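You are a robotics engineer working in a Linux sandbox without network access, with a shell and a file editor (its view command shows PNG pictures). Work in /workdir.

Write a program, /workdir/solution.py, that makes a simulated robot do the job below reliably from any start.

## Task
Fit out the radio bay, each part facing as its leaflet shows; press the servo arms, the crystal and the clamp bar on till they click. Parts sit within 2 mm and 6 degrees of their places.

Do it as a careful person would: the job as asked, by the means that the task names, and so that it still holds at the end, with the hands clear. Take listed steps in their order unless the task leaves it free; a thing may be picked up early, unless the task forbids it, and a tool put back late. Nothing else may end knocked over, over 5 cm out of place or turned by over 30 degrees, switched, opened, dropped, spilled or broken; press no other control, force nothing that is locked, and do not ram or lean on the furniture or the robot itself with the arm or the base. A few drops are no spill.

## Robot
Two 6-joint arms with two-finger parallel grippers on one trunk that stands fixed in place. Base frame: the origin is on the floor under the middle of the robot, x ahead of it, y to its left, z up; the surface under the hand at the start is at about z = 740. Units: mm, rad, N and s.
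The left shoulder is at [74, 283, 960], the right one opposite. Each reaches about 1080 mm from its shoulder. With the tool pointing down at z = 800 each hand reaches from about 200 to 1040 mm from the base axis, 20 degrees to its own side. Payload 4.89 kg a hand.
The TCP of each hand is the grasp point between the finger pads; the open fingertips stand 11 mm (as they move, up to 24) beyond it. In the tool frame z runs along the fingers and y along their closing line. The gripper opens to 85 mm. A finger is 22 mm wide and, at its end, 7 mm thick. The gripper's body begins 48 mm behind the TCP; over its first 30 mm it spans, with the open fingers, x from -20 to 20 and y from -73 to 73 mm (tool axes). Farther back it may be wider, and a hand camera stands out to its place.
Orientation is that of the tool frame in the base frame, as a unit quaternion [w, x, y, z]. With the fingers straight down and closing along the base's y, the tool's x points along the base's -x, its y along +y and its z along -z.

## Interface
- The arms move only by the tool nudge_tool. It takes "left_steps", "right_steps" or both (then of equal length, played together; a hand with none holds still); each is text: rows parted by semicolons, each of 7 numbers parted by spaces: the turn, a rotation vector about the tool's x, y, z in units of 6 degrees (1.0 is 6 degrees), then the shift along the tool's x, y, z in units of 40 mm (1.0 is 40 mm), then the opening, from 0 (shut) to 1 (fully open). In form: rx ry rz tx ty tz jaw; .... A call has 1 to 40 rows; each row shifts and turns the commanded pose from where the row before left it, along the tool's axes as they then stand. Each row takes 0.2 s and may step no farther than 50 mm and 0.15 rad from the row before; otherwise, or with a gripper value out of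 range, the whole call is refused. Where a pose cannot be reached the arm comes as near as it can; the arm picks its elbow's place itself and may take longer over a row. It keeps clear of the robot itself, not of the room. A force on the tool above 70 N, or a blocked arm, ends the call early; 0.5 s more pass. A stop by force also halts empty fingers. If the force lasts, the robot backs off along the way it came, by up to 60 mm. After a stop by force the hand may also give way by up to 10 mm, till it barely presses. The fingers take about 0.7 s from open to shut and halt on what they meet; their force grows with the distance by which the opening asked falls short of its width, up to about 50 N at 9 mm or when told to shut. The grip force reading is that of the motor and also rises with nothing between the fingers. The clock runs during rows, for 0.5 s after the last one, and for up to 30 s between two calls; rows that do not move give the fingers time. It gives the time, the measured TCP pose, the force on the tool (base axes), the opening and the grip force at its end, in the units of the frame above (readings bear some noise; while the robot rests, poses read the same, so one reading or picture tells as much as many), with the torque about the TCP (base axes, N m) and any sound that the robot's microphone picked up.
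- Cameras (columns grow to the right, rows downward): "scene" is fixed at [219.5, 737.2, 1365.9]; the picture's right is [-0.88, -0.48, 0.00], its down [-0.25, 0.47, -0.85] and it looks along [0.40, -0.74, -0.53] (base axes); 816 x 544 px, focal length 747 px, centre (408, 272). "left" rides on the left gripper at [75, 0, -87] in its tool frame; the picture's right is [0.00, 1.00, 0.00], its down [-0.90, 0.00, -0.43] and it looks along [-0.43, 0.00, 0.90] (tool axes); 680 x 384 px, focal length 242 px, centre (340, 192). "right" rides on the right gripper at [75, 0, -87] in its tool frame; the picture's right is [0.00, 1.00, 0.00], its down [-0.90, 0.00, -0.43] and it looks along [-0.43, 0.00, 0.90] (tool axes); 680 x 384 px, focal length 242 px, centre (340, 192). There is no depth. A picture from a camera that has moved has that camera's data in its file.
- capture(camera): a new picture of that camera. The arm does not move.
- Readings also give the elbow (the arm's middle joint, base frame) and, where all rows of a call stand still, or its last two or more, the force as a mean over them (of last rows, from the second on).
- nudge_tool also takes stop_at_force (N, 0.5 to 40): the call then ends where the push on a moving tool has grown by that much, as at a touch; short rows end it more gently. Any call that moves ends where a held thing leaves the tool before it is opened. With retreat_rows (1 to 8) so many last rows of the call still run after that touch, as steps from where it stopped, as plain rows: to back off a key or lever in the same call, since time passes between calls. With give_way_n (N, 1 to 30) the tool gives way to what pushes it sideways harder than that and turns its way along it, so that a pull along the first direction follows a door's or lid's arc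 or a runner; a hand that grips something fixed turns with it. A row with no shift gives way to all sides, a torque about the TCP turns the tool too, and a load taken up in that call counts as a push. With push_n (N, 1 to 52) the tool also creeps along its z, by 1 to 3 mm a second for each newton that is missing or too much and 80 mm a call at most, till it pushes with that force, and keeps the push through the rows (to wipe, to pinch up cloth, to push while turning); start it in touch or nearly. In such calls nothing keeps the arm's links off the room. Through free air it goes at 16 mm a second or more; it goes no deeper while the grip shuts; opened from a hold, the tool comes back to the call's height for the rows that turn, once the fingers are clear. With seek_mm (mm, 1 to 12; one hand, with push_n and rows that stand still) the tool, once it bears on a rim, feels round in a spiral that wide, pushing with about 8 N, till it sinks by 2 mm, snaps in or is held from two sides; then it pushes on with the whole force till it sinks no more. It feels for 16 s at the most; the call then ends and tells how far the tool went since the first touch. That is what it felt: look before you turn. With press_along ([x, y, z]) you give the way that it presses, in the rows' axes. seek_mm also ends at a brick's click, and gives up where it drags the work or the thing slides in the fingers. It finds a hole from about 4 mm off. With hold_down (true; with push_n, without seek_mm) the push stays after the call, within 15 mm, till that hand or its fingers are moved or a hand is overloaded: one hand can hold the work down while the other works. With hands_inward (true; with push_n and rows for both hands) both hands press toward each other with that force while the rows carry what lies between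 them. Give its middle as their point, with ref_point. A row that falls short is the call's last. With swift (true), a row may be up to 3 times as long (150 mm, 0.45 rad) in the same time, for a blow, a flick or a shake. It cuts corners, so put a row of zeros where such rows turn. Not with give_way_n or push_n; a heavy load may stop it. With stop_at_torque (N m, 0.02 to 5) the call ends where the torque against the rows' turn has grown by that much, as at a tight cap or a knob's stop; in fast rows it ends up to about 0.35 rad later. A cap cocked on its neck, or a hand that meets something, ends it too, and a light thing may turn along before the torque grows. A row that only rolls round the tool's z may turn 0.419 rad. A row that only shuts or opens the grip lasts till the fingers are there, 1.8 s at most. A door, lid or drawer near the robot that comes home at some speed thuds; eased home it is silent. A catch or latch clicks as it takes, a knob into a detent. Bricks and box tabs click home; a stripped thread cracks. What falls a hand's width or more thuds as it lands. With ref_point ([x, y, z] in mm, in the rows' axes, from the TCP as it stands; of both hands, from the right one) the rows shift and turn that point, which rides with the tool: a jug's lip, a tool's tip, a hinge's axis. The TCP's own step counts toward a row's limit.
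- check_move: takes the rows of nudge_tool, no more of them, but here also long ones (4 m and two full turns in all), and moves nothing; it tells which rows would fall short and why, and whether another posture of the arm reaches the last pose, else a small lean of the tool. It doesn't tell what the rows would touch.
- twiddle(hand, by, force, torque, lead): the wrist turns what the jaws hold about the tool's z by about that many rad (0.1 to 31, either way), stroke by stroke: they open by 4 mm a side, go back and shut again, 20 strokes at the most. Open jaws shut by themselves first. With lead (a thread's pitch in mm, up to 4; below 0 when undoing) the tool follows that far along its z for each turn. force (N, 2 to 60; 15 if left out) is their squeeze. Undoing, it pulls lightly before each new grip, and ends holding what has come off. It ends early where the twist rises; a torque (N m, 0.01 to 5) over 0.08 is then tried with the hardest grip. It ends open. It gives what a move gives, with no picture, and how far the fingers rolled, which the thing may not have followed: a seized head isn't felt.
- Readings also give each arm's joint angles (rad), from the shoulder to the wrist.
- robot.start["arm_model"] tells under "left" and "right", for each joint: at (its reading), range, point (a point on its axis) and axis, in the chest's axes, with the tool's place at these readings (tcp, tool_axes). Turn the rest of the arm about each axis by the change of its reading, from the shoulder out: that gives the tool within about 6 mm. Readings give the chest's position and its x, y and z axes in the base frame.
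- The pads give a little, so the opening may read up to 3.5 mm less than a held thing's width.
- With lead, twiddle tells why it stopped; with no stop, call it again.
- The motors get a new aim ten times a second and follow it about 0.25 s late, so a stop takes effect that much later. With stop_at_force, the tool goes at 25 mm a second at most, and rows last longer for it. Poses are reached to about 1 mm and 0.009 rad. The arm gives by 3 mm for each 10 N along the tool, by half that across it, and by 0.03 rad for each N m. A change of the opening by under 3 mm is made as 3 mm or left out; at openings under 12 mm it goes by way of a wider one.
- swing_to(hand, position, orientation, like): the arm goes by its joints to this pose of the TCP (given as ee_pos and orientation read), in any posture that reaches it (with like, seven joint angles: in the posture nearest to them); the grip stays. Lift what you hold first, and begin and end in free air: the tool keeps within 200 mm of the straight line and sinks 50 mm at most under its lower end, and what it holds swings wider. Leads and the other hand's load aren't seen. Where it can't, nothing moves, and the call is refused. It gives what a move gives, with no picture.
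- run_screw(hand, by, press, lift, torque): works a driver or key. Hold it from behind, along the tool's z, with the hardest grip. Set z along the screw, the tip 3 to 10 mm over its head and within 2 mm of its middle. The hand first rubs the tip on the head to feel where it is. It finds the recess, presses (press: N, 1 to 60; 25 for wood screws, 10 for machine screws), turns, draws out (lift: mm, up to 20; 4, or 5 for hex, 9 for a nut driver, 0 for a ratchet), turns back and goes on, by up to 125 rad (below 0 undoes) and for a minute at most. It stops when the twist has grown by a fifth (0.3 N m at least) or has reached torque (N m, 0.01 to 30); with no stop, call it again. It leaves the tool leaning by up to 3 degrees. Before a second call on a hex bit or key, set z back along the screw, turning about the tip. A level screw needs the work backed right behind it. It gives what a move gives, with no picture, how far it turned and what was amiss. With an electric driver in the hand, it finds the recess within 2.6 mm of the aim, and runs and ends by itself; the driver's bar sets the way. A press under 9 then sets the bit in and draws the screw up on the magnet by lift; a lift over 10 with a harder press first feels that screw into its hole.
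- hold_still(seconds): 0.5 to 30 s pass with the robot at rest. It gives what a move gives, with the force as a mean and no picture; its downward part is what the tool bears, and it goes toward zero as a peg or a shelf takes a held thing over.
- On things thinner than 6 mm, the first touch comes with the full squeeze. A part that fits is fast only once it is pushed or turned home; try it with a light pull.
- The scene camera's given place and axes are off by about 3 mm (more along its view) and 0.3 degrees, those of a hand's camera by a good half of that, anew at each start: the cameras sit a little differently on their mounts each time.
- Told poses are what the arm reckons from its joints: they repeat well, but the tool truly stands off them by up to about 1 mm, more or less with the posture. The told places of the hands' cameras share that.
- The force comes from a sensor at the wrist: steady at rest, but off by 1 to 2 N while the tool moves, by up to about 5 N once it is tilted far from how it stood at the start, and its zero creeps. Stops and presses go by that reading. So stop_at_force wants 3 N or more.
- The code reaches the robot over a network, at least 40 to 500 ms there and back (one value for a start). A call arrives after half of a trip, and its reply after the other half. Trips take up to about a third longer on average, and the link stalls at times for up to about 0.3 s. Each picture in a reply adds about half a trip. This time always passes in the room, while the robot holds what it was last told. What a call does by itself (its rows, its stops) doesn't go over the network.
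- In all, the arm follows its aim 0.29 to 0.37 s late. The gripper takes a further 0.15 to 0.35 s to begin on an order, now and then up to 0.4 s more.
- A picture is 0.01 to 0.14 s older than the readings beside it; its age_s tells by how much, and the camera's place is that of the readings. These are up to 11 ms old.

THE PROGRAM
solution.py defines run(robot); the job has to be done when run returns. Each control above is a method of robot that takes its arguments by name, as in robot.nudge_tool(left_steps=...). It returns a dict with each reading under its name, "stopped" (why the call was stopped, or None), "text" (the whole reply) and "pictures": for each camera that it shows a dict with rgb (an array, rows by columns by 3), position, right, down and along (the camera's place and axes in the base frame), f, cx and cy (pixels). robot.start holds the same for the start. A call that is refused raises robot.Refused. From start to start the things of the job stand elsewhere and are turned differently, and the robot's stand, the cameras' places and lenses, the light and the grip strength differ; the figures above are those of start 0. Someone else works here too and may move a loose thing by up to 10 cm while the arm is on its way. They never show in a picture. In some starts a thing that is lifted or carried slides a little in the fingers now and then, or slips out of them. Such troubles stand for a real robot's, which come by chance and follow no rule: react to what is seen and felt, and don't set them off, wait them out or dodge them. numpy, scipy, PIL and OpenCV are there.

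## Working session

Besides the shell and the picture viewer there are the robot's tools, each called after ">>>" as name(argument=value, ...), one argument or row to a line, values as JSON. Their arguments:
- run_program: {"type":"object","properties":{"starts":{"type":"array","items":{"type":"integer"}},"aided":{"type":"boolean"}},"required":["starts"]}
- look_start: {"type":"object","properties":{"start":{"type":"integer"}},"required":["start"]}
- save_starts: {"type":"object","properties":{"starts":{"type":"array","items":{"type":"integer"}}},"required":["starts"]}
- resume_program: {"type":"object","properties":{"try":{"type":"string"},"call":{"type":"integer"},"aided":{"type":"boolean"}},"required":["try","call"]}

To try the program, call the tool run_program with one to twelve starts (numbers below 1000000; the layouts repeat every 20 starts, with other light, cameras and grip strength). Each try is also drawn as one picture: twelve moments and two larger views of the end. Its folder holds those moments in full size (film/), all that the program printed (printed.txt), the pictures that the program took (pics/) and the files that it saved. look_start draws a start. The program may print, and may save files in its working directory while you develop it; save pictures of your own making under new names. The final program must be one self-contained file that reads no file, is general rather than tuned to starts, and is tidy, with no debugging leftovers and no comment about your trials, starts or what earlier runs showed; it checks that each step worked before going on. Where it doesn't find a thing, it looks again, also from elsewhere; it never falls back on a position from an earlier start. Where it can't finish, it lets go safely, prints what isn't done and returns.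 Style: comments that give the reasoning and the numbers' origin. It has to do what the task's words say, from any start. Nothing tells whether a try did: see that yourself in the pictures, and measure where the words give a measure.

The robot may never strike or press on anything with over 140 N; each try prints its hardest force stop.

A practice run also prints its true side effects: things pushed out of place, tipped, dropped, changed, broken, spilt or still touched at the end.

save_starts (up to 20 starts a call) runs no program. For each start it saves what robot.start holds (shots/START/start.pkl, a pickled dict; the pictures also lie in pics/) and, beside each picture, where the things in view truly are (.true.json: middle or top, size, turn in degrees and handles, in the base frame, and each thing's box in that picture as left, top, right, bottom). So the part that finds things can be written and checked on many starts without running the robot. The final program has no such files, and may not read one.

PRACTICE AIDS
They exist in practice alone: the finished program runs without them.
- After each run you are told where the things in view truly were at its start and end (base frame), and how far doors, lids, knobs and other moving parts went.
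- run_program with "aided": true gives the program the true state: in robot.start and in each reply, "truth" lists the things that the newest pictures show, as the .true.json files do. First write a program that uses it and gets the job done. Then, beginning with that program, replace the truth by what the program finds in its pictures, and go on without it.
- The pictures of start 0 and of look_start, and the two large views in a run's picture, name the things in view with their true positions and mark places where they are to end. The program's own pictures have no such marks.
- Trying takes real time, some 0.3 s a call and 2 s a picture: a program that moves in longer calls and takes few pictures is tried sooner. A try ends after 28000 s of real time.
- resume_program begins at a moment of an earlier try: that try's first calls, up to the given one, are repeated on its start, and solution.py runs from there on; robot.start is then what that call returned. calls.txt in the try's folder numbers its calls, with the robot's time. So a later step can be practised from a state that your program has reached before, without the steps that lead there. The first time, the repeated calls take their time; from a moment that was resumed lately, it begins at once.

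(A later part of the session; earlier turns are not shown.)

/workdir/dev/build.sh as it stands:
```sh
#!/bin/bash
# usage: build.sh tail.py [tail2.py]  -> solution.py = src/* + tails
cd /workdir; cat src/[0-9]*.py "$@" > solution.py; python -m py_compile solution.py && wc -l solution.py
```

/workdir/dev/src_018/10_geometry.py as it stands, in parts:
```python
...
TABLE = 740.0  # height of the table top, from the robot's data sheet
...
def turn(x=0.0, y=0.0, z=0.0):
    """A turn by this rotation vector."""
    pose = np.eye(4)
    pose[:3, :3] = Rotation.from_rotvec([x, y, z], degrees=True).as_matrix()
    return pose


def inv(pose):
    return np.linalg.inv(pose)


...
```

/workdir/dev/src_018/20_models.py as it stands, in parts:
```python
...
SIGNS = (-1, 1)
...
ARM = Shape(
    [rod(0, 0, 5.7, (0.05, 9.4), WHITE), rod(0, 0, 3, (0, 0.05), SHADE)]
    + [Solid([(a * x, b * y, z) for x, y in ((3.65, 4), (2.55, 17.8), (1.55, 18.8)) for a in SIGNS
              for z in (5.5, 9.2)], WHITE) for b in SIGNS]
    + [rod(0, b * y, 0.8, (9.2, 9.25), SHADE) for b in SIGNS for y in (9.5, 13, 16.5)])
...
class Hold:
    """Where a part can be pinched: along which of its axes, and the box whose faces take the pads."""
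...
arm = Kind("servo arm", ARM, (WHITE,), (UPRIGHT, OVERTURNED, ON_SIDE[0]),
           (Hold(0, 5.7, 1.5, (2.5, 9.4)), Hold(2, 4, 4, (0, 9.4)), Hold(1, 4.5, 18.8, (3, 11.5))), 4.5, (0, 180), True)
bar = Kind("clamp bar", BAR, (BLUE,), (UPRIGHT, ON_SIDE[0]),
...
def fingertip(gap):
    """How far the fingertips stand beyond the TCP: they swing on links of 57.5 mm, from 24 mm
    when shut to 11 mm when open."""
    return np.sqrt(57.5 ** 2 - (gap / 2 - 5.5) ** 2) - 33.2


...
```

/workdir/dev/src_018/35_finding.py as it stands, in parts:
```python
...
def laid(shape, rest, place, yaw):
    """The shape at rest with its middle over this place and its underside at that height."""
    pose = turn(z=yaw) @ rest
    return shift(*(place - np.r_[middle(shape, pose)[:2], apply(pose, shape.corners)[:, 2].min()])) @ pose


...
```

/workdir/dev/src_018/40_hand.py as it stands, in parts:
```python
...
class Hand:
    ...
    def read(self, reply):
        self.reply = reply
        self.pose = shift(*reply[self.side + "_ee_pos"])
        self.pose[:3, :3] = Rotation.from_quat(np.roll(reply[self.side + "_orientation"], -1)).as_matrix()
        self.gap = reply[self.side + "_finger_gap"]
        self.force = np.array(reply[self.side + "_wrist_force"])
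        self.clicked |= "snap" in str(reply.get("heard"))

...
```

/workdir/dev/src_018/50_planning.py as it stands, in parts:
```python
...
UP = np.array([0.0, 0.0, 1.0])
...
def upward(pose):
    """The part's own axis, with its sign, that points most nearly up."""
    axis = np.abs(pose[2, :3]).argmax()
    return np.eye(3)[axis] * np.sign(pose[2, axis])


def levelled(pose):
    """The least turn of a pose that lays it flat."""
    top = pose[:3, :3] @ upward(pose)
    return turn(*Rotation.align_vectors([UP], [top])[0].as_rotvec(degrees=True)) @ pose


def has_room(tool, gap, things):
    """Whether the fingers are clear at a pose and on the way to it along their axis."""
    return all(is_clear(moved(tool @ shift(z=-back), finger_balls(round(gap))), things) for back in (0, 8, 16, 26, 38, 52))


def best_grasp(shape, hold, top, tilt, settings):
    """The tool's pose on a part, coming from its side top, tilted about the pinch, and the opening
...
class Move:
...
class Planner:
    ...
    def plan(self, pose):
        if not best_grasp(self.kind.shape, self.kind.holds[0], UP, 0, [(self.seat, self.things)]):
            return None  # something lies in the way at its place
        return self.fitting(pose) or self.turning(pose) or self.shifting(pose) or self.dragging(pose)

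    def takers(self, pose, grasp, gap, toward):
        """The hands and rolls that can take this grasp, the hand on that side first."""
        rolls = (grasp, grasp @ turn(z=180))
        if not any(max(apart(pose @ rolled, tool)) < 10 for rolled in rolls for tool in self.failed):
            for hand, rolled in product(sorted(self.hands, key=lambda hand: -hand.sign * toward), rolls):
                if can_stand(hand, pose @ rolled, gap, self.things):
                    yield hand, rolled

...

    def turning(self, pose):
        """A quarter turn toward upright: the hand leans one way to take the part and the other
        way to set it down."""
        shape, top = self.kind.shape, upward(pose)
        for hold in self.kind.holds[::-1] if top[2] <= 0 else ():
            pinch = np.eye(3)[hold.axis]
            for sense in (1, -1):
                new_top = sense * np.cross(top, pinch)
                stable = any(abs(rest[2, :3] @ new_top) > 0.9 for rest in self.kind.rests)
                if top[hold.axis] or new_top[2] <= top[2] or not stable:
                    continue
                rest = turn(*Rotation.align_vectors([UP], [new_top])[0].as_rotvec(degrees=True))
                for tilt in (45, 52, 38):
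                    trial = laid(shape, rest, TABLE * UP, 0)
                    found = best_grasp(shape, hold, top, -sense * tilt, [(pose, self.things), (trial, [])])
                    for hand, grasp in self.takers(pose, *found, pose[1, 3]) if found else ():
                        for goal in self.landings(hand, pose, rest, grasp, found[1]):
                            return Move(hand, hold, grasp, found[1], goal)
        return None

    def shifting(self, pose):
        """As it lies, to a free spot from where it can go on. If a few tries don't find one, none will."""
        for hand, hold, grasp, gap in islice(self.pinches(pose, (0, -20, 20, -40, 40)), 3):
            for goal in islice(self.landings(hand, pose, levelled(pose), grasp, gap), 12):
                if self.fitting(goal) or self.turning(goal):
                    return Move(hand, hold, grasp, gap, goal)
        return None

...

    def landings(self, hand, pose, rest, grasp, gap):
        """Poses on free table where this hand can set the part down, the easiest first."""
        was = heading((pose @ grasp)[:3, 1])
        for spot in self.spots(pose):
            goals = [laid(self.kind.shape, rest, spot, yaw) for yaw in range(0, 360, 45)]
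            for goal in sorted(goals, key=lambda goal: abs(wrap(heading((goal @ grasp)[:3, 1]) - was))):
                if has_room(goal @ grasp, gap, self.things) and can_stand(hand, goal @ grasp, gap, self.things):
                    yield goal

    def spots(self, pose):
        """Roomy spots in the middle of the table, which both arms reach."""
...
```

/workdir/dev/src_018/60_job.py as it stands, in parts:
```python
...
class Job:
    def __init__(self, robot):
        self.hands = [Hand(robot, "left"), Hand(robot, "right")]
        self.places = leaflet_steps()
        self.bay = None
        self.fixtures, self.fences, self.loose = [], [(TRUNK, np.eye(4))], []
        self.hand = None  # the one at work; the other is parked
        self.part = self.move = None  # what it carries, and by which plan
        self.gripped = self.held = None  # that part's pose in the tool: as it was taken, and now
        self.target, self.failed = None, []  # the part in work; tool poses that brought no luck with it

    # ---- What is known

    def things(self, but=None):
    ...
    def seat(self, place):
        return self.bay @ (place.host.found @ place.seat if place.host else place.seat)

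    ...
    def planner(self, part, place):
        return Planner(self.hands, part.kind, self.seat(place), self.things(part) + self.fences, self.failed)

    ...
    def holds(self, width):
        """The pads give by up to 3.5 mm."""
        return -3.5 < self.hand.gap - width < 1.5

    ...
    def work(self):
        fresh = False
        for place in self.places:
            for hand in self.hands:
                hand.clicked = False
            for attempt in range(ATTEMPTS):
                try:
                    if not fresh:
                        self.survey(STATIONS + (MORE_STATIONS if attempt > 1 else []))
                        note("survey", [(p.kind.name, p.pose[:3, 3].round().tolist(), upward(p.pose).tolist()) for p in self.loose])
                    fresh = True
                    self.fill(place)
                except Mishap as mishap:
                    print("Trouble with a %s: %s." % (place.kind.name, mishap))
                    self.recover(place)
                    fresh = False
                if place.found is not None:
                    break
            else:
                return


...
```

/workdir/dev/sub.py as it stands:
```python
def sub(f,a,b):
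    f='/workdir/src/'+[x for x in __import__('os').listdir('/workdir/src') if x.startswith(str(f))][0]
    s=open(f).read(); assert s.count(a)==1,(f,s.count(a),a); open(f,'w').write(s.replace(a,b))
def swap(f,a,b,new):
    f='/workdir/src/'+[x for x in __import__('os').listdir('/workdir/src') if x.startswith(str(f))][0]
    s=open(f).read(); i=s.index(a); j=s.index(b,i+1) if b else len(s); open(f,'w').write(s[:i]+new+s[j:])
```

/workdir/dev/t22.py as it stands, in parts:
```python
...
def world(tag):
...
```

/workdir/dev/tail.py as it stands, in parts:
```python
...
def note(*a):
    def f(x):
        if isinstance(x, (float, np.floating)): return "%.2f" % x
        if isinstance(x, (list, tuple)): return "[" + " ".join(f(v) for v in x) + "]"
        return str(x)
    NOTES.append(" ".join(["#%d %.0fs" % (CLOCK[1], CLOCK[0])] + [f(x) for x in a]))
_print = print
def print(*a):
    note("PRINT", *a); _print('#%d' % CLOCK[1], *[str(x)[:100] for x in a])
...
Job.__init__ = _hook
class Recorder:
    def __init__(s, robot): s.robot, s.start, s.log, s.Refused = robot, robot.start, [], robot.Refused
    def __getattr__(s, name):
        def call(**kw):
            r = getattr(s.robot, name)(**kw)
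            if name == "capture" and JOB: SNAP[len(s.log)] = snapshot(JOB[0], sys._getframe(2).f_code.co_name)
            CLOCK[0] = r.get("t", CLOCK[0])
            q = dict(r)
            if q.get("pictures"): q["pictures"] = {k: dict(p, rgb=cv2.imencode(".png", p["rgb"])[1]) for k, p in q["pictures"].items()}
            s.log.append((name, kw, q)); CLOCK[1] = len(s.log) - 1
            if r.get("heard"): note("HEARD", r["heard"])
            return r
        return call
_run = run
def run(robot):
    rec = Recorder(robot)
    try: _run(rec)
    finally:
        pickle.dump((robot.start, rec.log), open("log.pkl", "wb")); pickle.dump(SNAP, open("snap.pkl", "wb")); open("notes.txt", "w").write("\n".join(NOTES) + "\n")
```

```bash
cd /workdir; export OMP_NUM_THREADS=1 OPENBLAS_NUM_THREADS=1; cat > /tmp/e.py <<'E'
exec(open('/workdir/dev/sub.py').read())
swap(50,"    def turning(self, pose):","    def shifting(self, pose):",'''    def turning(self, pose):
        """A quarter turn toward upright: the hand leans one way to take the part and the other
        way to set it down. A part too small for that is let go a little over the table."""
        shape, top = self.kind.shape, upward(pose)
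        for fall, hold, sense in product((0, 6), self.kind.holds[::-1], SIGNS) if top[2] <= 0 else ():
            new_top = sense * np.cross(top, np.eye(3)[hold.axis])
            if new_top[2] > top[2] and any(abs(rest[2, :3] @ new_top) > 0.9 for rest in self.kind.rests):
                rest = turn(*Rotation.align_vectors([UP], [new_top])[0].as_rotvec(degrees=True))
                settings = [(pose, self.things), (laid(shape, rest, (TABLE + fall) * UP, 0), [])]
                for tilt in (45, 52, 38):
                    found = best_grasp(shape, hold, top, -sense * tilt, settings)
                    for hand, grasp in self.takers(pose, *found, pose[1, 3]) if found else ():
                        for goal in self.landings(hand, pose, rest, grasp, found[1], fall):
                            return Move(hand, hold, grasp, found[1], goal)
        return None

''')
sub(50,"def landings(self, hand, pose, rest, grasp, gap):","def landings(self, hand, pose, rest, grasp, gap, fall=0):")
sub(50,"goals = [laid(self.kind.shape, rest, spot, yaw) for","goals = [laid(self.kind.shape, rest, spot + fall * UP, yaw) for")
sub(20,"Hold(1, 4.5, 18.8, (3, 11.5))","Hold(1, 2, 18.8, (5.5, 9.2))")
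sub(60,"""            for hand in self.hands:
                hand.clicked = False
""","""            self.target, self.failed = None, []
            for hand in self.hands:
                hand.clicked = False
""")
E
python /tmp/e.py; cat > dev/t30.py <<'E'
exec(open('/workdir/dev/t22.py').read())
j=world('100'); 
pl=j.places[3]
for p in j.places[:3]:
    p.found=inv(j.bay)@j.seat(p); j.loose.remove([q for q in j.loose if q.kind is servo][0])
part=[p for p in j.loose if p.kind is arm][0]
P=j.planner(part,pl)
spot=next(P.spots(part.pose)); print(spot)
for rest in arm.rests[1:]:
  pose=laid(ARM,rest,spot,30); top=upward(pose)
  print('rest',top)
  for hold in arm.holds[::-1]:
    pinch=np.eye(3)[hold.axis]
    for sense in (1,):
        new_top=sense*np.cross(top,pinch)
        stable=any(abs(r[2,:3]@new_top)>.9 for r in arm.rests)
        if top[hold.axis] or new_top[2]<=top[2] or not stable: continue
        rs=turn(*Rotation.align_vectors([UP],[new_top])[0].as_rotvec(degrees=True))
        for fall in (0,4,6,8,10,12):
          for tilt in (45,52,38):
            trial=laid(ARM,rs,(TABLE+fall)*UP,0)
            f=best_grasp(ARM,hold,top,-sense*tilt,[(pose,P.things),(trial,[])])
            print(hold.axis,new_top,fall,tilt,f and (inv(f[0])@np.r_[hold.centre,1],fingertip(hold.width)))
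E
timeout 300 python dev/t30.py
```

```text
[400.   0. 740.]
rest [-0. -0. -1.]
1 [1. 0. 0.] 0 45 None
1 [1. 0. 0.] 0 52 None
1 [1. 0. 0.] 0 38 None
1 [1. 0. 0.] 4 45 None
1 [1. 0. 0.] 4 52 None
1 [1. 0. 0.] 4 38 None
1 [1. 0. 0.] 6 45 (array([ 6.  ,  0.  , 23.02,  1.  ]), np.float64(22.740682870340436))
1 [1. 0. 0.] 6 52 (array([ 8.  ,  0.  , 22.03,  1.  ]), np.float64(22.740682870340436))
1 [1. 0. 0.] 6 38 None
1 [1. 0. 0.] 8 45 (array([ 8.  ,  0.  , 21.02,  1.  ]), np.float64(22.740682870340436))
1 [1. 0. 0.] 8 52 (array([ 8.  ,  0.  , 22.03,  1.  ]), np.float64(22.740682870340436))
1 [1. 0. 0.] 8 38 (array([ 6.  ,  0.  , 23.05,  1.  ]), np.float64(22.740682870340436))
1 [1. 0. 0.] 10 45 (array([ 8.  ,  0.  , 21.02,  1.  ]), np.float64(22.740682870340436))
1 [1. 0. 0.] 10 52 (array([10.  ,  0.  , 20.03,  1.  ]), np.float64(22.740682870340436))
1 [1. 0. 0.] 10 38 (array([ 8.  ,  0.  , 21.05,  1.  ]), np.float64(22.740682870340436))
1 [1. 0. 0.] 12 45 (array([ 8.  ,  0.  , 21.02,  1.  ]), np.float64(22.740682870340436))
1 [1. 0. 0.] 12 52 (array([10.  ,  0.  , 20.03,  1.  ]), np.float64(22.740682870340436))
1 [1. 0. 0.] 12 38 (array([ 8.  ,  0.  , 21.05,  1.  ]), np.float64(22.740682870340436))
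rest [-1. -0. -0.]
```

```bash
cd /workdir; export OMP_NUM_THREADS=1 OPENBLAS_NUM_THREADS=1; cat > /tmp/e.py <<'E'
exec(open('/workdir/dev/sub.py').read())
swap(50,"    def turning(self, pose):","    def shifting(self, pose):",'''    def turning(self, pose):
        """A quarter turn toward upright: the hand leans one way to take the part and the other
        way to set it down. If it can't stand on that side, it is turned 14 degrees more, to topple on."""
        shape, top = self.kind.shape, upward(pose)
        for hold, sense in product(self.kind.holds[::-1], SIGNS) if top[2] <= 0 else ():
            new_top = sense * np.cross(top, np.eye(3)[hold.axis])
            if new_top[2] > top[2] and not top[hold.axis]:
                stands = any(abs(rest[2, :3] @ new_top) > 0.9 for rest in self.kind.rests)
                rest = righting(new_top if stands else new_top + 0.25 * UP)
                settings = [(pose, self.things), (laid(shape, rest, TABLE * UP, 0), [])]
                for tilt in (45, 52, 38):
                    found = best_grasp(shape, hold, top, -sense * tilt, settings)
                    for hand, grasp in self.takers(pose, *found, pose[1, 3]) if found else ():
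                        for goal in self.landings(hand, pose, rest, grasp, found[1]):
                            return Move(hand, hold, grasp, found[1], goal)
        return None

''')
swap(50,"def levelled(pose):","def has_room(",'''def righting(direction):
    """The least turn that points a direction up."""
    return turn(*Rotation.align_vectors([UP], [direction])[0].as_rotvec(degrees=True))


def levelled(pose):
    """The pose turned so as to lie flat."""
    return righting(pose[:3, :3] @ upward(pose)) @ pose


''')
sub(50,"def landings(self, hand, pose, rest, grasp, gap, fall=0):","def landings(self, hand, pose, rest, grasp, gap):")
sub(50,"goals = [laid(self.kind.shape, rest, spot + fall * UP, yaw) for","goals = [laid(self.kind.shape, rest, spot, yaw) for")
E
python /tmp/e.py; cat > dev/t30.py <<'E'
exec(open('/workdir/dev/t22.py').read())
j=world('100'); 
pl=j.places[3]
for p in j.places[:3]:
    p.found=inv(j.bay)@j.seat(p); j.loose.remove([q for q in j.loose if q.kind is servo][0])
part=[p for p in j.loose if p.kind is arm][0]
P=j.planner(part,pl)
spot=next(P.spots(part.pose)); print(spot)
for rest in arm.rests[1:]+(turn(x=10)@turn(y=90),):
  for yaw in (0,50,100,170):
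    pose=laid(ARM,rest,spot,yaw); t0=time.time()
    for k in range(3):
        m=P.plan(pose)
        if not m: print('none'); break
        print(upward(pose),yaw,m.final,m.hold and m.hold.axis,(inv(m.grasp)@np.r_[m.hold.centre,1])[:3] if m.hold else None,(pose@m.grasp)[2,2].round(2),(m.goal@m.grasp)[2,2].round(2),m.goal[2,:3],'%.1f'%(time.time()-t0))
        if m.final: break
        pose=m.goal
E
timeout 300 python dev/t30.py
```

```text
[400.   0. 740.]
[-0. -0. -1.] 0 False 0 [ 8.   0.  20.8] -0.71 -0.51 [0.   0.97 0.24] 0.5
[0. 1. 0.] 0 False 0 [ 0.   0.  22.8] -0.97 -1.0 [ 0.  1. -0.] 0.8
[0. 1. 0.] 0 False 0 [ 6.   0.  20.8] -0.71 -0.71 [0. 0. 1.] 0.8
[-0. -0. -1.] 50 False 0 [ 8.   0.  20.8] -0.71 -0.51 [ 0.   -0.97  0.24] 0.1
[-0. -1. -0.] 50 False 0 [-6.   0.  20.8] -0.86 -0.71 [0. 0. 1.] 0.2
[0. 0. 1.] 50 True 0 [ 0.    0.   20.85] -1.0 -1.0 [0. 0. 1.] 0.2
[-0. -0. -1.] 100 False 0 [ 0.    0.   21.85] -1.0 -1.0 [ 0. -0. -1.] 3.3
[-0. -0. -1.] 100 False 0 [ 8.   0.  20.8] -0.71 -0.51 [ 0.   -0.97  0.24] 3.4
[-0. -1. -0.] 100 False 0 [-6.   0.  20.8] -0.86 -0.71 [0. 0. 1.] 3.4
[-0. -0. -1.] 170 False 0 [ 8.   0.  20.8] -0.71 -0.51 [0.   0.97 0.24] 0.3
[0. 1. 0.] 170 False 0 [ 6.   0.  20.8] -0.86 -0.71 [0. 0. 1.] 0.3
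[0. 0. 1.] 170 True 0 [ 0.    0.   20.85] -1.0 -1.0 [0. 0. 1.] 0.4
[-1. -0. -0.] 0 False 2 [ 0.    0.   20.29] -1.0 -1.0 [-1.  0.  0.] 1.0
[-1. -0. -0.] 0 False 1 [-2.    0.   23.05] -0.62 -0.79 [0. 0. 1.] 1.1
[0. 0. 1.] 0 True 0 [ 0.    0.   20.85] -1.0 -1.0 [0. 0. 1.] 1.1
[-1. -0. -0.] 50 False 1 [-2.    0.   23.05] -0.62 -0.79 [0. 0. 1.] 0.0
[0. 0. 1.] 50 True 0 [ 0.    0.   20.85] -1.0 -1.0 [0. 0. 1.] 0.1
[-1. -0. -0.] 100 False 1 [-0.   -0.   23.03] -0.79 -0.62 [0. 0. 1.] 0.2
[0. 0. 1.] 100 True 0 [ 0.    0.   20.85] -1.0 -1.0 [0. 0. 1.] 0.3
[-1. -0. -0.] 170 False 2 [ 0.    0.   20.29] -1.0 -1.0 [-1.  0. -0.] 0.4
[-1. -0. -0.] 170 False 1 [-0.   -0.   23.03] -0.79 -0.62 [0. 0. 1.] 0.6
[0. 0. 1.] 170 True 0 [ 0.    0.   20.85] -1.0 -1.0 [0. 0. 1.] 0.7
[-1. -0. -0.] 0 False 2 [-2.    0.   20.29] -0.98 -1.0 [-1.  0.  0.] 0.5
[-1. -0. -0.] 0 False 1 [-2.    0.   23.05] -0.62 -0.79 [0. 0. 1.] 0.5
[0. 0. 1.] 0 True 0 [ 0.    0.   20.85] -1.0 -1.0 [0. 0. 1.] 0.6
[-1. -0. -0.] 50 False 2 [-2.    0.   20.29] -0.98 -1.0 [-1. -0. -0.] 0.1
[-1. -0. -0.] 50 False 1 [-2.    0.   23.05] -0.62 -0.79 [0. 0. 1.] 0.1
[0. 0. 1.] 50 True 0 [ 0.    0.   20.85] -1.0 -1.0 [0. 0. 1.] 0.2
[-1. -0. -0.] 100 False 2 [-2.    0.   20.29] -0.98 -1.0 [-1. -0. -0.] 0.3
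[-1. -0. -0.] 100 False 1 [-0.   -0.   23.03] -0.79 -0.62 [0. 0. 1.] 0.5
[0. 0. 1.] 100 True 0 [ 0.    0.   20.85] -1.0 -1.0 [0. 0. 1.] 0.6
[-1. -0. -0.] 170 False 2 [-2.    0.   20.29] -0.98 -1.0 [-1. -0.  0.] 0.4
[-1. -0. -0.] 170 False 1 [-0.   -0.   23.03] -0.79 -0.62 [0. 0. 1.] 0.6
[0. 0. 1.] 170 True 0 [ 0.    0.   20.85] -1.0 -1.0 [0. 0. 1.] 0.7
```

```bash
cd /workdir; export OMP_NUM_THREADS=1 OPENBLAS_NUM_THREADS=1; cat > /tmp/e.py <<'E'
s=open('/workdir/dev/tail.py').read()
s=s.replace('''class Recorder:''','''BEGUN, LAST, LONGEST = time.time(), [time.time()], [0.0, 0]
class Watchdog(BaseException): pass
def _watched(f):
    def g(*a, **k):
        if time.time() - LAST[0] > 600 or time.time() - BEGUN > 3300: raise Watchdog("watchdog")
        return f(*a, **k)
    return g
is_clear, quality = _watched(is_clear), _watched(quality)
class Recorder:''')
s=s.replace('''            r = getattr(s.robot, name)(**kw)
''','''            if time.time() - LAST[0] > LONGEST[0]: LONGEST[:] = time.time() - LAST[0], len(s.log)
            if time.time() - LAST[0] > 40: note("SLOW", time.time() - LAST[0])
            r = getattr(s.robot, name)(**kw); LAST[0] = time.time()
''')
s=s.replace('''    try: _run(rec)
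    finally:
''','''    try: _run(rec)
    except Watchdog:
        import traceback; _print("WATCHDOG", [f.name for f in traceback.extract_tb(sys.exc_info()[2])])
    finally:
        note("real", time.time() - BEGUN, "longest", LONGEST)
''')
open('/workdir/dev/tail.py','w').write(s)
E
python /tmp/e.py; cat dev/t18.py; cat dev/both.sh; cat dev/t11.py; cat dev/t26.py; dev/build.sh dev/tail.py
```

```text
# reruns find_all on every logged survey and compares the loose parts with the truth
exec(open('/workdir/dev/lib.py').read())
def surveys(r):
    snap_job(r,[k for k,l in enumerate(r.log) if l[0]=='capture'][1]); G=[]; last=None
    for i in sorted(r.S):
        by=r.S[i]['by']
        if by=='survey':
            if last!='survey' or any(l.startswith('#%d '%G[-1][-1]) and (' survey ' in l or 'PRINT' in l) for l in r.notes): G.append([])
            G[-1].append(i)
        last=by
    return G
def check(r,ids):
    j,_=snap_job(r,ids[-1]); V=[r.view(i) for i in ids]; prev=[k for k in r.S if k<ids[0] and r.S[k]["by"]!="survey"]; pj=snap_job(r,max(prev))[0] if prev else None; known=pj.things(pj.part) if pj else []; j.loose=[]; j.bay=None; j.part=None; t0=time.time()
    try: j.find_all(V,known)
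    except Mishap as m: return str(m),j,V
    TR={}
    for i in ids:
        for t in r.log[i][2]['truth']: TR[t['name'],tuple(t['centre'])]=t
    out=''
    for kind in (bar,servo,receiver,pack,crystal,arm):
        ps=[p for p in j.loose if p.kind is kind]
        if len(ps)<sum(p.kind is kind and p.found is None for p in j.places): out+=' MISSING-'+kind.name
        for p in ps:
            c=middle(kind.shape,p.pose); ts=[t for t in TR.values() if t['name']==TRUE_NAME[kind.name]]
            t=min(ts,key=lambda t:np.linalg.norm(t['centre']-c)); e=c-t['centre']; tilt=np.degrees(np.arccos(np.clip(p.pose[2,2],-1,1)))
            if np.linalg.norm(e)>2.8 or abs(tilt-t['tilt'])>10: out+=' %s e%s tilt %.0f/%.0f at %s q%.2f;'%(kind.name,e.round(),tilt,t['tilt'],t['centre'],quality(best_views(V,c),kind.shape,p.pose,j.things(p)))
    return out+' %.0fs'%(time.time()-t0),j,V
if __name__=='__main__' and sys.argv[0].endswith('t18.py'):
  for a in sys.argv[1:]:
    tag,_,sel=a.partition(':'); r=Run(tag)
    for n,ids in enumerate(surveys(r)):
        if not sel or str(n) in sel.split(','): print(tag,n,ids[-1],len(ids),check(r,ids)[0],flush=True)
#!/bin/bash
export OMP_NUM_THREADS=1 OPENBLAS_NUM_THREADS=1
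cd /workdir
python $1 100 101 102 103 rt4 105 106 107 108 109 > /tmp/a.txt 2>&1 & python $1 110 111 112 113 114 115 116 117 118 119 > /tmp/b.txt 2>&1; wait; cat /tmp/a.txt /tmp/b.txt
exec(open('/workdir/dev/lib.py').read())
TN={'bay':'radio bay','board':'small parts board','tray':'green scrap tray','servo':'standard servo','receiver':'radio receiver','pack':'receiver pack','crystal':'receiver crystal','arm':'servo arm','bar':'clamp bar'}
def mid(kind,p): return middle(kind.shape,p)
for d in sys.argv[1:]:
    V,TR,log=load_survey(d); V=V[:6]
    things=[(LEAFLET,find_leaflet([V[1],V[3],V[4],V[5]]))]
    out=d[-3:]; t00=time.time()
    for name in ('bay','board','tray','bar','arm','servo','receiver','pack','crystal'):
        kind=dict(bay=bay_kind,board=board_kind,tray=tray_kind,bar=bar,arm=arm,servo=servo,receiver=receiver,pack=pack,crystal=crystal)[name]; t0=time.time()
        tr=[true_pose(t) for t in TR if t['name']==TN[name]]
        if name in('bar','arm'):
            ps=[]
            for x,z in ([(BLOCK_X,18.1)] if name=='bar' else [(x,19.9) for x in PEG_XS]):
                ps.append(max([track(V,kind.shape,board@turn(z=a)@shift(x,0,z),things,4,4) for a in (0,180)],key=lambda t:t[1])[0])
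        else: ps=find(V,kind,3 if name=="servo" else 1,things,[])
        if name=='board': board=ps[0]
        out+=' |%s'%name
        if len(ps)<len(tr): out+=' MISSING'
        for p in ps:
            T=min(tr,key=lambda T:np.linalg.norm(mid(kind,T)-mid(kind,p))); e=np.linalg.norm(mid(kind,T)-mid(kind,p)); a=apart(T,p)[1]
            if name in('tray','bar','arm','pack','crystal'): a=min(a,apart(T@turn(z=180),p)[1])
            out+=' %.2f'%quality(best_views(V,mid(kind,p)),kind.shape,p,things)+('' if e<3 and a<5 else '(%.0f,%.0f)'%(e,a))
        things+=[(kind.shape,p) for p in ps]
    print(out,'%.0fs'%(time.time()-t00),flush=True)
# held and inspect fits on logged runs (>=014), against the truth
exec(open('/workdir/dev/lib.py').read())
class H: pass
def go(tag,names):
    r=Run(tag); snap_job(r,[k for k,l in enumerate(r.log) if l[0]=='capture'][1]); out=[]
    for i in sorted(r.S):
        by=r.S[i]['by']
        if by not in('sight_work','inspect','take'): continue
        j,v=snap_job(r,i); N=[]
        globals()['note']=lambda *a:N.append(a)
        if j.part and j.gripped is not None and j.part.kind.name in names:
            j.check_grip=lambda:None; j.sight_held(v,by!='take'); k=j.part.kind; p=v.tool@j.held
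            t=true_near(r,i,k.name,middle(k.shape,p))
            if t: 
                e=v.tool[:3,:3].T@(middle(k.shape,p)-t['centre']); ey=(heading(p[:3,0])-t['yaw']+90)%180-90
                out.append((by,k.name,tag,i,max(N[-1][1]),*e,ey))
        elif by=='inspect':
            pl=next(p for p in j.places if p.found is None)
            if pl.kind.name not in names: continue
            part=min([p for p in j.loose if p.kind is pl.kind],key=lambda p:np.linalg.norm(j.offset(pl,p.pose)[:3]))
            j.hand=H(); j.hand.grip=lambda g:None; j.hand.look=lambda:v
            try: ok,yaw=j.inspect(part,pl)
            except Mishap as m: print(tag,i,m); continue
            k=part.kind; p=part.pose; t=true_near(r,i,k.name,middle(k.shape,p))
            if t:
                e=(middle(k.shape,p)-t['centre']); ey=(heading(p[:3,0])-t['yaw']+90)%180-90
                out.append((by,k.name,tag,i,N[-1][2],*e,ey))
                if not ok: print('not ok',tag,i,N[-1][1:],t['centre'],t['tilt'])
    return out
names=sys.argv[1].replace('_',' ').split(','); A=[x for tag in sys.argv[2:] for x in go(tag,names)]
for n in names:
    for by in ('take','sight_work','inspect'):
        B=[x for x in A if x[0]==by and x[1]==n]; E=np.array([x[4:] for x in B])
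        if len(B):
            print(n,by,len(B),'q',np.percentile(E[:,0],[0,10,50]),'med',np.median(E[:,1:],0),'std',np.std(E[:,1:],0))
            for x,e in zip(B,E):
                if abs(e[4])>3 or np.abs(e[1:4]-np.median(E[:,1:4],0)).max()>2.2: print('    ',x[2],x[3],e)
1756 solution.py
```

```bash
cd /workdir; export OMP_NUM_THREADS=1 OPENBLAS_NUM_THREADS=1; ls runs/01[678]*/log.pkl; (timeout 560 python dev/t18.py start220 start221 start214 start215 start202 start204 > /tmp/a.txt 2>&1 & timeout 560 python dev/t18.py start222 start223 start224 start216 start217 start218 start219 > /tmp/b.txt 2>&1; wait); cat /tmp/a.txt /tmp/b.txt
```

```text
runs/016_start220/log.pkl
runs/016_start221/log.pkl
runs/016_start222/log.pkl
runs/017_start224/log.pkl
runs/018_start227/log.pkl
runs/018_start230/log.pkl
start220 0 13 6  17s
start220 1 40 6  16s
start220 2 86 6  17s
start220 3 147 18  16s
start220 4 180 6  5s
start220 5 217 18  7s
start220 6 254 18  7s
start220 7 291 18  7s
start221 0 13 6  servo e[-0. -1.  3.] tilt 0/0 at [375.0, -96.0, 762.0] q0.80; 22s
start221 1 39 6  servo e[-0. -1.  3.] tilt 0/0 at [375.0, -96.0, 762.0] q0.79; pack e[-2. -0.  4.] tilt 31/0 at [532.0, -216.0, 754.0] q0.85; 7s
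start221 2 85 6  pack e[-2.  0.  4.] tilt 30/0 at [532.0, -216.0, 754.0] q0.86; 18s
start221 3 175 6  pack e[-2. -0.  4.] tilt 30/0 at [532.0, -216.0, 754.0] q0.89; 5s
start221 4 221 6  receiver e[ -7. -10.  13.] tilt 90/0 at [380.0, -162.0, 750.0] q0.69; pack e[-2. -0.  4.] tilt 31/0 at [532.0, -216.0, 754.0] q0.90; 6s
start221 5 274 6  pack e[-2.  0.  4.] tilt 29/0 at [532.0, -216.0, 754.0] q0.87; servo arm e[-2. -0.  1.] tilt 148/180 at [581.0, -123.0, 745.0] q0.49; 6s
start221 6 320 18  pack e[-2. -0.  4.] tilt 29/0 at [532.0, -216.0, 754.0] q0.60; servo arm e[-1.  2.  3.] tilt 25/0 at [544.0, -28.0, 753.0] q0.52; servo arm e[-1. -1.  1.] tilt 149/180 at [581.0, -123.0, 745.0] q0.45; 9s
start221 7 366 6  4s
start221 8 411 18  pack e[-2. -1.  4.] tilt 33/0 at [532.0, -216.0, 754.0] q0.60; 11s
start221 9 459 18  servo arm e[-1. -1.  1.] tilt 151/180 at [590.0, -153.0, 745.0] q0.52; 7s
start221 10 505 18  servo arm e[ 2. -0.  1.] tilt 133/180 at [592.0, -160.0, 745.0] q0.47; 7s
start214 0 13 6  24s
start214 1 200 6  4s
start214 2 238 18  6s
start215 0 13 6  26s
start215 1 47 6  5s
start215 2 110 6  14s
start202 0 13 6  56s
start202 1 139 6  3s
start204 0 13 6  25s
start204 1 189 6  servo arm e[ 0.  0. -3.] tilt 1/0 at [719.0, -166.0, 803.0] q0.73; 3s
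start204 2 248 6  6s
start222 0 13 6  35s
start222 1 40 6  40s
start222 2 87 6  11s
start222 3 143 6  9s
start222 4 180 18  13s
start222 5 217 18  14s
start222 6 254 18  14s
Traceback (most recent call last):
  File "/workdir/dev/t18.py", line 30, in <module>
    tag,_,sel=a.partition(':'); r=Run(tag)
                                  ~~~^^^^^
  File "<string>", line 58, in __init__
IndexError: list index out of range
```

>>> run_program(
  starts=[231,232,233,234,235,236],
  aided=true,
)

```text
start 231: the program ran to its end; ended at 674 s after 269 calls; force stops 0; side effects: none; picture: runs/019_start231/film.png
truly, at the start (base frame, mm): radio bay middle [788.0, 19.0, 781.0], turned -92.0 degrees; standard servo middle [733.0, 255.0, 762.0], turned -166.0 degrees; standard servo middle [651.0, 215.0, 762.0], turned 5.0 degrees; standard servo middle [508.0, 127.0, 762.0], turned -59.0 degrees; radio receiver middle [708.0, -209.0, 750.0], turned 75.0 degrees; receiver pack middle [639.0, -318.0, 754.0], turned -119.0 degrees; servo arm middle [594.0, 44.0, 765.0], turned -109.0 degrees; servo arm middle [583.0, 11.0, 765.0], turned -109.0 degrees; servo arm middle [572.0, -22.0, 765.0], turned -109.0 degrees; receiver crystal middle [683.0, -2.0, 743.0], turned -81.0 degrees; clamp bar middle [542.0, -112.0, 762.0], turned -109.0 degrees; small parts board middle [568.0, -34.0, 752.0], turned -109.0 degrees; green scrap tray middle [700.0, -460.0, 757.0], turned -90.0 degrees
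truly, at the end (base frame, mm): radio bay middle [788.0, 19.0, 781.0], turned -92.0 degrees; standard servo middle [785.0, -83.0, 779.0], turned -92.0 degrees; standard servo middle [787.0, -38.0, 779.0], turned 88.0 degrees; standard servo middle [788.0, 7.0, 779.0], turned -92.0 degrees; radio receiver middle [790.0, 57.0, 792.0], turned -92.0 degrees; receiver pack middle [792.0, 116.0, 796.0], turned 88.0 degrees; servo arm middle [798.0, 6.0, 802.0], turned -92.0 degrees; servo arm middle [777.0, -37.0, 802.0], turned -91.0 degrees; servo arm middle [795.0, -83.0, 802.0], turned -92.0 degrees; receiver crystal middle [778.0, 57.0, 805.0], turned -92.0 degrees; clamp bar middle [792.0, 116.0, 816.0], turned -92.0 degrees; green scrap tray middle [700.0, -460.0, 757.0], turned -90.0 degrees; folded blue t-shirt middle [670.0, 643.0, 771.0], turned -89.0 degrees; folded blue t-shirt middle [673.0, 647.0, 750.0], turned -91.0 degrees
#268 The radio bay is fitted out.

start 232: the program ran to its end; ended at 692 s after 342 calls; force stops 0; side effects: none; picture: runs/019_start232/film.png
truly, at the start (base frame, mm): radio bay middle [647.0, -104.0, 781.0], turned -93.0 degrees; standard servo middle [556.0, 220.0, 762.0], turned 83.0 degrees; standard servo middle [637.0, 231.0, 762.0], turned -100.0 degrees; standard servo middle [571.0, 137.0, 762.0], turned -97.0 degrees; radio receiver middle [440.0, -218.0, 750.0], turned -148.0 degrees; receiver pack middle [501.0, -86.0, 754.0], turned -39.0 degrees; servo arm middle [461.0, 163.0, 765.0], turned -84.0 degrees; servo arm middle [465.0, 128.0, 765.0], turned -84.0 degrees; servo arm middle [469.0, 93.0, 765.0], turned -84.0 degrees; receiver crystal middle [504.0, 138.0, 751.0], turned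 -101.0 degrees; clamp bar middle [479.0, -1.0, 762.0], turned -84.0 degrees; green scrap tray middle [600.0, -360.0, 757.0], turned -90.0 degrees; small parts board middle [470.0, 81.0, 752.0], turned -84.0 degrees; spinner cone middle [640.0, -590.0, 894.0], turned -90.0 degrees; broken propeller middle [640.0, -583.0, 859.0], turned -90.0 degrees; drive plate middle [640.0, -590.0, 850.0], turned -90.0 degrees
truly, at the end (base frame, mm): radio bay middle [647.0, -104.0, 781.0], turned -93.0 degrees; standard servo middle [642.0, -206.0, 779.0], turned -93.0 degrees; standard servo middle [645.0, -161.0, 779.0], turned 87.0 degrees; standard servo middle [647.0, -116.0, 779.0], turned -93.0 degrees; radio receiver middle [649.0, -67.0, 792.0], turned -93.0 degrees; receiver pack middle [651.0, -7.0, 796.0], turned -93.0 degrees; servo arm middle [657.0, -117.0, 802.0], turned -94.0 degrees; servo arm middle [635.0, -160.0, 802.0], turned -95.0 degrees; servo arm middle [652.0, -206.0, 802.0], turned -94.0 degrees; receiver crystal middle [637.0, -66.0, 805.0], turned -91.0 degrees; clamp bar middle [651.0, -7.0, 816.0], turned -93.0 degrees; spinner cone middle [640.0, -590.0, 894.0], turned -90.0 degrees; broken propeller middle [640.0, -583.0, 859.0], turned -90.0 degrees; drive plate middle [640.0, -590.0, 850.0], turned -90.0 degrees; green scrap tray middle [600.0, -360.0, 757.0], turned -90.0 degrees; motor test stand middle [640.0, -590.0, 818.0], turned -90.0 degrees
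#184 Trouble with a crystal: the left hand was stopped: stopped in row 4 (left hand): the force on the to
#204 Trouble with a crystal: the left hand was stopped: stopped in row 4 (left hand): the force on the to
#341 Not done: servo arm

start 233: the program ran to its end; ended at 551 s after 272 calls; force stops 0; side effects: none; picture: runs/019_start233/film.png
truly, at the start (base frame, mm): radio bay middle [691.0, -54.0, 781.0], turned -95.0 degrees; standard servo middle [832.0, 221.0, 762.0], turned 69.0 degrees; standard servo middle [545.0, 187.0, 762.0], turned 126.0 degrees; standard servo middle [648.0, 239.0, 762.0], turned 175.0 degrees; radio receiver middle [650.0, -257.0, 750.0], turned 135.0 degrees; receiver pack middle [444.0, -296.0, 754.0], turned 4.0 degrees; servo arm middle [541.0, 15.0, 765.0], turned -92.0 degrees; servo arm middle [540.0, -20.0, 765.0], turned -92.0 degrees; servo arm middle [539.0, -55.0, 765.0], turned -92.0 degrees; receiver crystal middle [545.0, -289.0, 743.0], turned -177.0 degrees; clamp bar middle [536.0, -150.0, 762.0], turned -92.0 degrees; spinner cone middle [640.0, -640.0, 894.0], turned -90.0 degrees; green scrap tray middle [600.0, -410.0, 757.0], turned -90.0 degrees; broken propeller middle [640.0, -633.0, 859.0], turned -90.0 degrees; drive plate middle [640.0, -640.0, 850.0], turned -90.0 degrees; leaflet middle [884.0, -30.0, 873.0], turned -90.0 degrees
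truly, at the end (base frame, mm): radio bay middle [691.0, -54.0, 781.0], turned -95.0 degrees; standard servo middle [682.0, -156.0, 779.0], turned -95.0 degrees; standard servo middle [690.0, -66.0, 779.0], turned -95.0 degrees; standard servo middle [686.0, -111.0, 779.0], turned 85.0 degrees; radio receiver middle [695.0, -16.0, 792.0], turned -95.0 degrees; receiver pack middle [700.0, 42.0, 796.0], turned 85.0 degrees; servo arm middle [700.0, -67.0, 802.0], turned -96.0 degrees; servo arm middle [676.0, -110.0, 802.0], turned -95.0 degrees; servo arm middle [692.0, -157.0, 802.0], turned -95.0 degrees; receiver crystal middle [683.0, -15.0, 805.0], turned -95.0 degrees; clamp bar middle [700.0, 42.0, 816.0], turned -95.0 degrees; spinner cone middle [640.0, -640.0, 894.0], turned -90.0 degrees; broken propeller middle [640.0, -633.0, 859.0], turned -90.0 degrees; drive plate middle [640.0, -640.0, 850.0], turned -90.0 degrees; green scrap tray middle [600.0, -410.0, 757.0], turned -90.0 degrees; motor test stand middle [640.0, -640.0, 818.0], turned -90.0 degrees
#271 The radio bay is fitted out.

start 234: the program ran to its end; ended at 1172 s after 458 calls; force stops 0; side effects: none; picture: runs/019_start234/film.png
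truly, at the start (base frame, mm): radio bay middle [692.0, 70.0, 781.0], turned -96.0 degrees; standard servo middle [757.0, 312.0, 762.0], turned -23.0 degrees; standard servo middle [617.0, 260.0, 762.0], turned -8.0 degrees; standard servo middle [657.0, 352.0, 762.0], turned -152.0 degrees; radio receiver middle [495.0, -54.0, 750.0], turned -118.0 degrees; receiver pack middle [660.0, -150.0, 754.0], turned 30.0 degrees; servo arm middle [512.0, 201.0, 765.0], turned -93.0 degrees; servo arm middle [510.0, 166.0, 765.0], turned -93.0 degrees; servo arm middle [509.0, 131.0, 765.0], turned -93.0 degrees; receiver crystal middle [583.0, -77.0, 743.0], turned 20.0 degrees; clamp bar middle [504.0, 36.0, 762.0], turned -93.0 degrees; green scrap tray middle [600.0, -310.0, 757.0], turned -90.0 degrees; small parts board middle [508.0, 118.0, 752.0], turned -93.0 degrees; leaflet middle [885.0, 56.0, 873.0], turned -91.0 degrees; spinner cone middle [640.0, -540.0, 894.0], turned -90.0 degrees
truly, at the end (base frame, mm): radio bay middle [692.0, 70.0, 781.0], turned -96.0 degrees; standard servo middle [686.0, 13.0, 779.0], turned 84.0 degrees; standard servo middle [691.0, 58.0, 779.0], turned -96.0 degrees; standard servo middle [681.0, -31.0, 779.0], turned -96.0 degrees; radio receiver middle [696.0, 108.0, 792.0], turned -96.0 degrees; receiver pack middle [703.0, 166.0, 796.0], turned 84.0 degrees; servo arm middle [701.0, 57.0, 802.0], turned -97.0 degrees; servo arm middle [676.0, 15.0, 802.0], turned -96.0 degrees; servo arm middle [691.0, -32.0, 802.0], turned -96.0 degrees; receiver crystal middle [685.0, 109.0, 805.0], turned 83.0 degrees; clamp bar middle [703.0, 167.0, 816.0], turned -96.0 degrees; spinner cone middle [640.0, -540.0, 894.0], turned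 -90.0 degrees; broken propeller middle [640.0, -533.0, 859.0], turned -90.0 degrees; drive plate middle [640.0, -540.0, 850.0], turned -90.0 degrees; motor test stand middle [640.0, -540.0, 818.0], turned -90.0 degrees; green scrap tray middle [600.0, -310.0, 757.0], turned -90.0 degrees
#154 Trouble with a receiver: the receiver isn't where it was.
#237 Trouble with a pack: the left hand was stopped: stopped in row 5 (left hand): the held thing left th
#302 Trouble with a pack: the right hand was stopped: stopped in row 10 (right hand): the held thing left
#457 The radio bay is fitted out.

start 235: the program ran to its end; ended at 476 s after 258 calls; force stops 0; side effects: none; picture: runs/019_start235/film.png
truly, at the start (base frame, mm): radio bay middle [657.0, 48.0, 781.0], turned -91.0 degrees; standard servo middle [574.0, 313.0, 762.0], turned -103.0 degrees; standard servo middle [692.0, 226.0, 762.0], turned 87.0 degrees; standard servo middle [419.0, 289.0, 762.0], turned -62.0 degrees; radio receiver middle [620.0, -222.0, 750.0], turned -53.0 degrees; receiver pack middle [380.0, 58.0, 754.0], turned 161.0 degrees; servo arm middle [509.0, 70.0, 765.0], turned -91.0 degrees; servo arm middle [508.0, 35.0, 765.0], turned -91.0 degrees; servo arm middle [507.0, 0.0, 765.0], turned -91.0 degrees; receiver crystal middle [720.0, -212.0, 743.0], turned -21.0 degrees; clamp bar middle [506.0, -95.0, 762.0], turned -91.0 degrees; green scrap tray middle [600.0, -360.0, 757.0], turned -90.0 degrees; leaflet middle [888.0, -111.0, 873.0], turned -89.0 degrees; spinner cone middle [640.0, -590.0, 894.0], turned -90.0 degrees; broken propeller middle [640.0, -583.0, 859.0], turned -90.0 degrees; drive plate middle [640.0, -590.0, 850.0], turned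 -90.0 degrees
truly, at the end (base frame, mm): radio bay middle [657.0, 48.0, 781.0], turned -91.0 degrees; standard servo middle [657.0, 35.0, 779.0], turned -91.0 degrees; standard servo middle [656.0, -9.0, 779.0], turned 89.0 degrees; standard servo middle [655.0, -54.0, 779.0], turned -91.0 degrees; radio receiver middle [659.0, 86.0, 792.0], turned -92.0 degrees; receiver pack middle [660.0, 145.0, 796.0], turned 89.0 degrees; servo arm middle [667.0, 35.0, 802.0], turned -91.0 degrees; servo arm middle [646.0, -9.0, 802.0], turned -91.0 degrees; servo arm middle [665.0, -55.0, 802.0], turned -91.0 degrees; receiver crystal middle [647.0, 86.0, 805.0], turned -92.0 degrees; clamp bar middle [660.0, 145.0, 816.0], turned -91.0 degrees; spinner cone middle [640.0, -590.0, 894.0], turned -90.0 degrees; broken propeller middle [640.0, -583.0, 859.0], turned -90.0 degrees; drive plate middle [640.0, -590.0, 850.0], turned -90.0 degrees; green scrap tray middle [600.0, -360.0, 757.0], turned -90.0 degrees; motor test stand middle [640.0, -590.0, 818.0], turned -90.0 degrees
#257 The radio bay is fitted out.

start 236: the program ran to its end; ended at 525 s after 261 calls; force stops 0; side effects: none; picture: runs/019_start236/film.png
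truly, at the start (base frame, mm): radio bay middle [659.0, -33.0, 781.0], turned 93.0 degrees; standard servo middle [583.0, 228.0, 762.0], turned -64.0 degrees; standard servo middle [654.0, 218.0, 762.0], turned 4.0 degrees; standard servo middle [516.0, 346.0, 762.0], turned -67.0 degrees; radio receiver middle [677.0, -220.0, 750.0], turned 160.0 degrees; receiver pack middle [376.0, -48.0, 754.0], turned -164.0 degrees; servo arm middle [484.0, 87.0, 765.0], turned -83.0 degrees; servo arm middle [489.0, 52.0, 765.0], turned -83.0 degrees; servo arm middle [493.0, 18.0, 765.0], turned -83.0 degrees; receiver crystal middle [630.0, 159.0, 743.0], turned -58.0 degrees; clamp bar middle [505.0, -77.0, 762.0], turned -83.0 degrees; green scrap tray middle [600.0, -360.0, 757.0], turned -90.0 degrees; small parts board middle [495.0, 5.0, 752.0], turned -83.0 degrees; leaflet middle [884.0, 20.0, 873.0], turned -90.0 degrees; spinner cone middle [640.0, -590.0, 894.0], turned -90.0 degrees; broken propeller middle [640.0, -583.0, 859.0], turned -90.0 degrees
truly, at the end (base frame, mm): radio bay middle [659.0, -33.0, 781.0], turned 93.0 degrees; standard servo middle [656.0, 24.0, 779.0], turned -87.0 degrees; standard servo middle [654.0, 69.0, 779.0], turned 93.0 degrees; standard servo middle [658.0, -21.0, 779.0], turned 93.0 degrees; radio receiver middle [661.0, -71.0, 792.0], turned 93.0 degrees; receiver pack middle [664.0, -130.0, 796.0], turned -87.0 degrees; servo arm middle [648.0, -22.0, 802.0], turned -88.0 degrees; servo arm middle [666.0, 25.0, 802.0], turned -89.0 degrees; servo arm middle [644.0, 68.0, 802.0], turned -90.0 degrees; receiver crystal middle [673.0, -71.0, 805.0], turned -87.0 degrees; clamp bar middle [664.0, -130.0, 816.0], turned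 -87.0 degrees; broken propeller middle [640.0, -583.0, 859.0], turned -90.0 degrees; green scrap tray middle [600.0, -360.0, 757.0], turned -90.0 degrees; motor test stand middle [640.0, -590.0, 818.0], turned -90.0 degrees
#260 The radio bay is fitted out.
```

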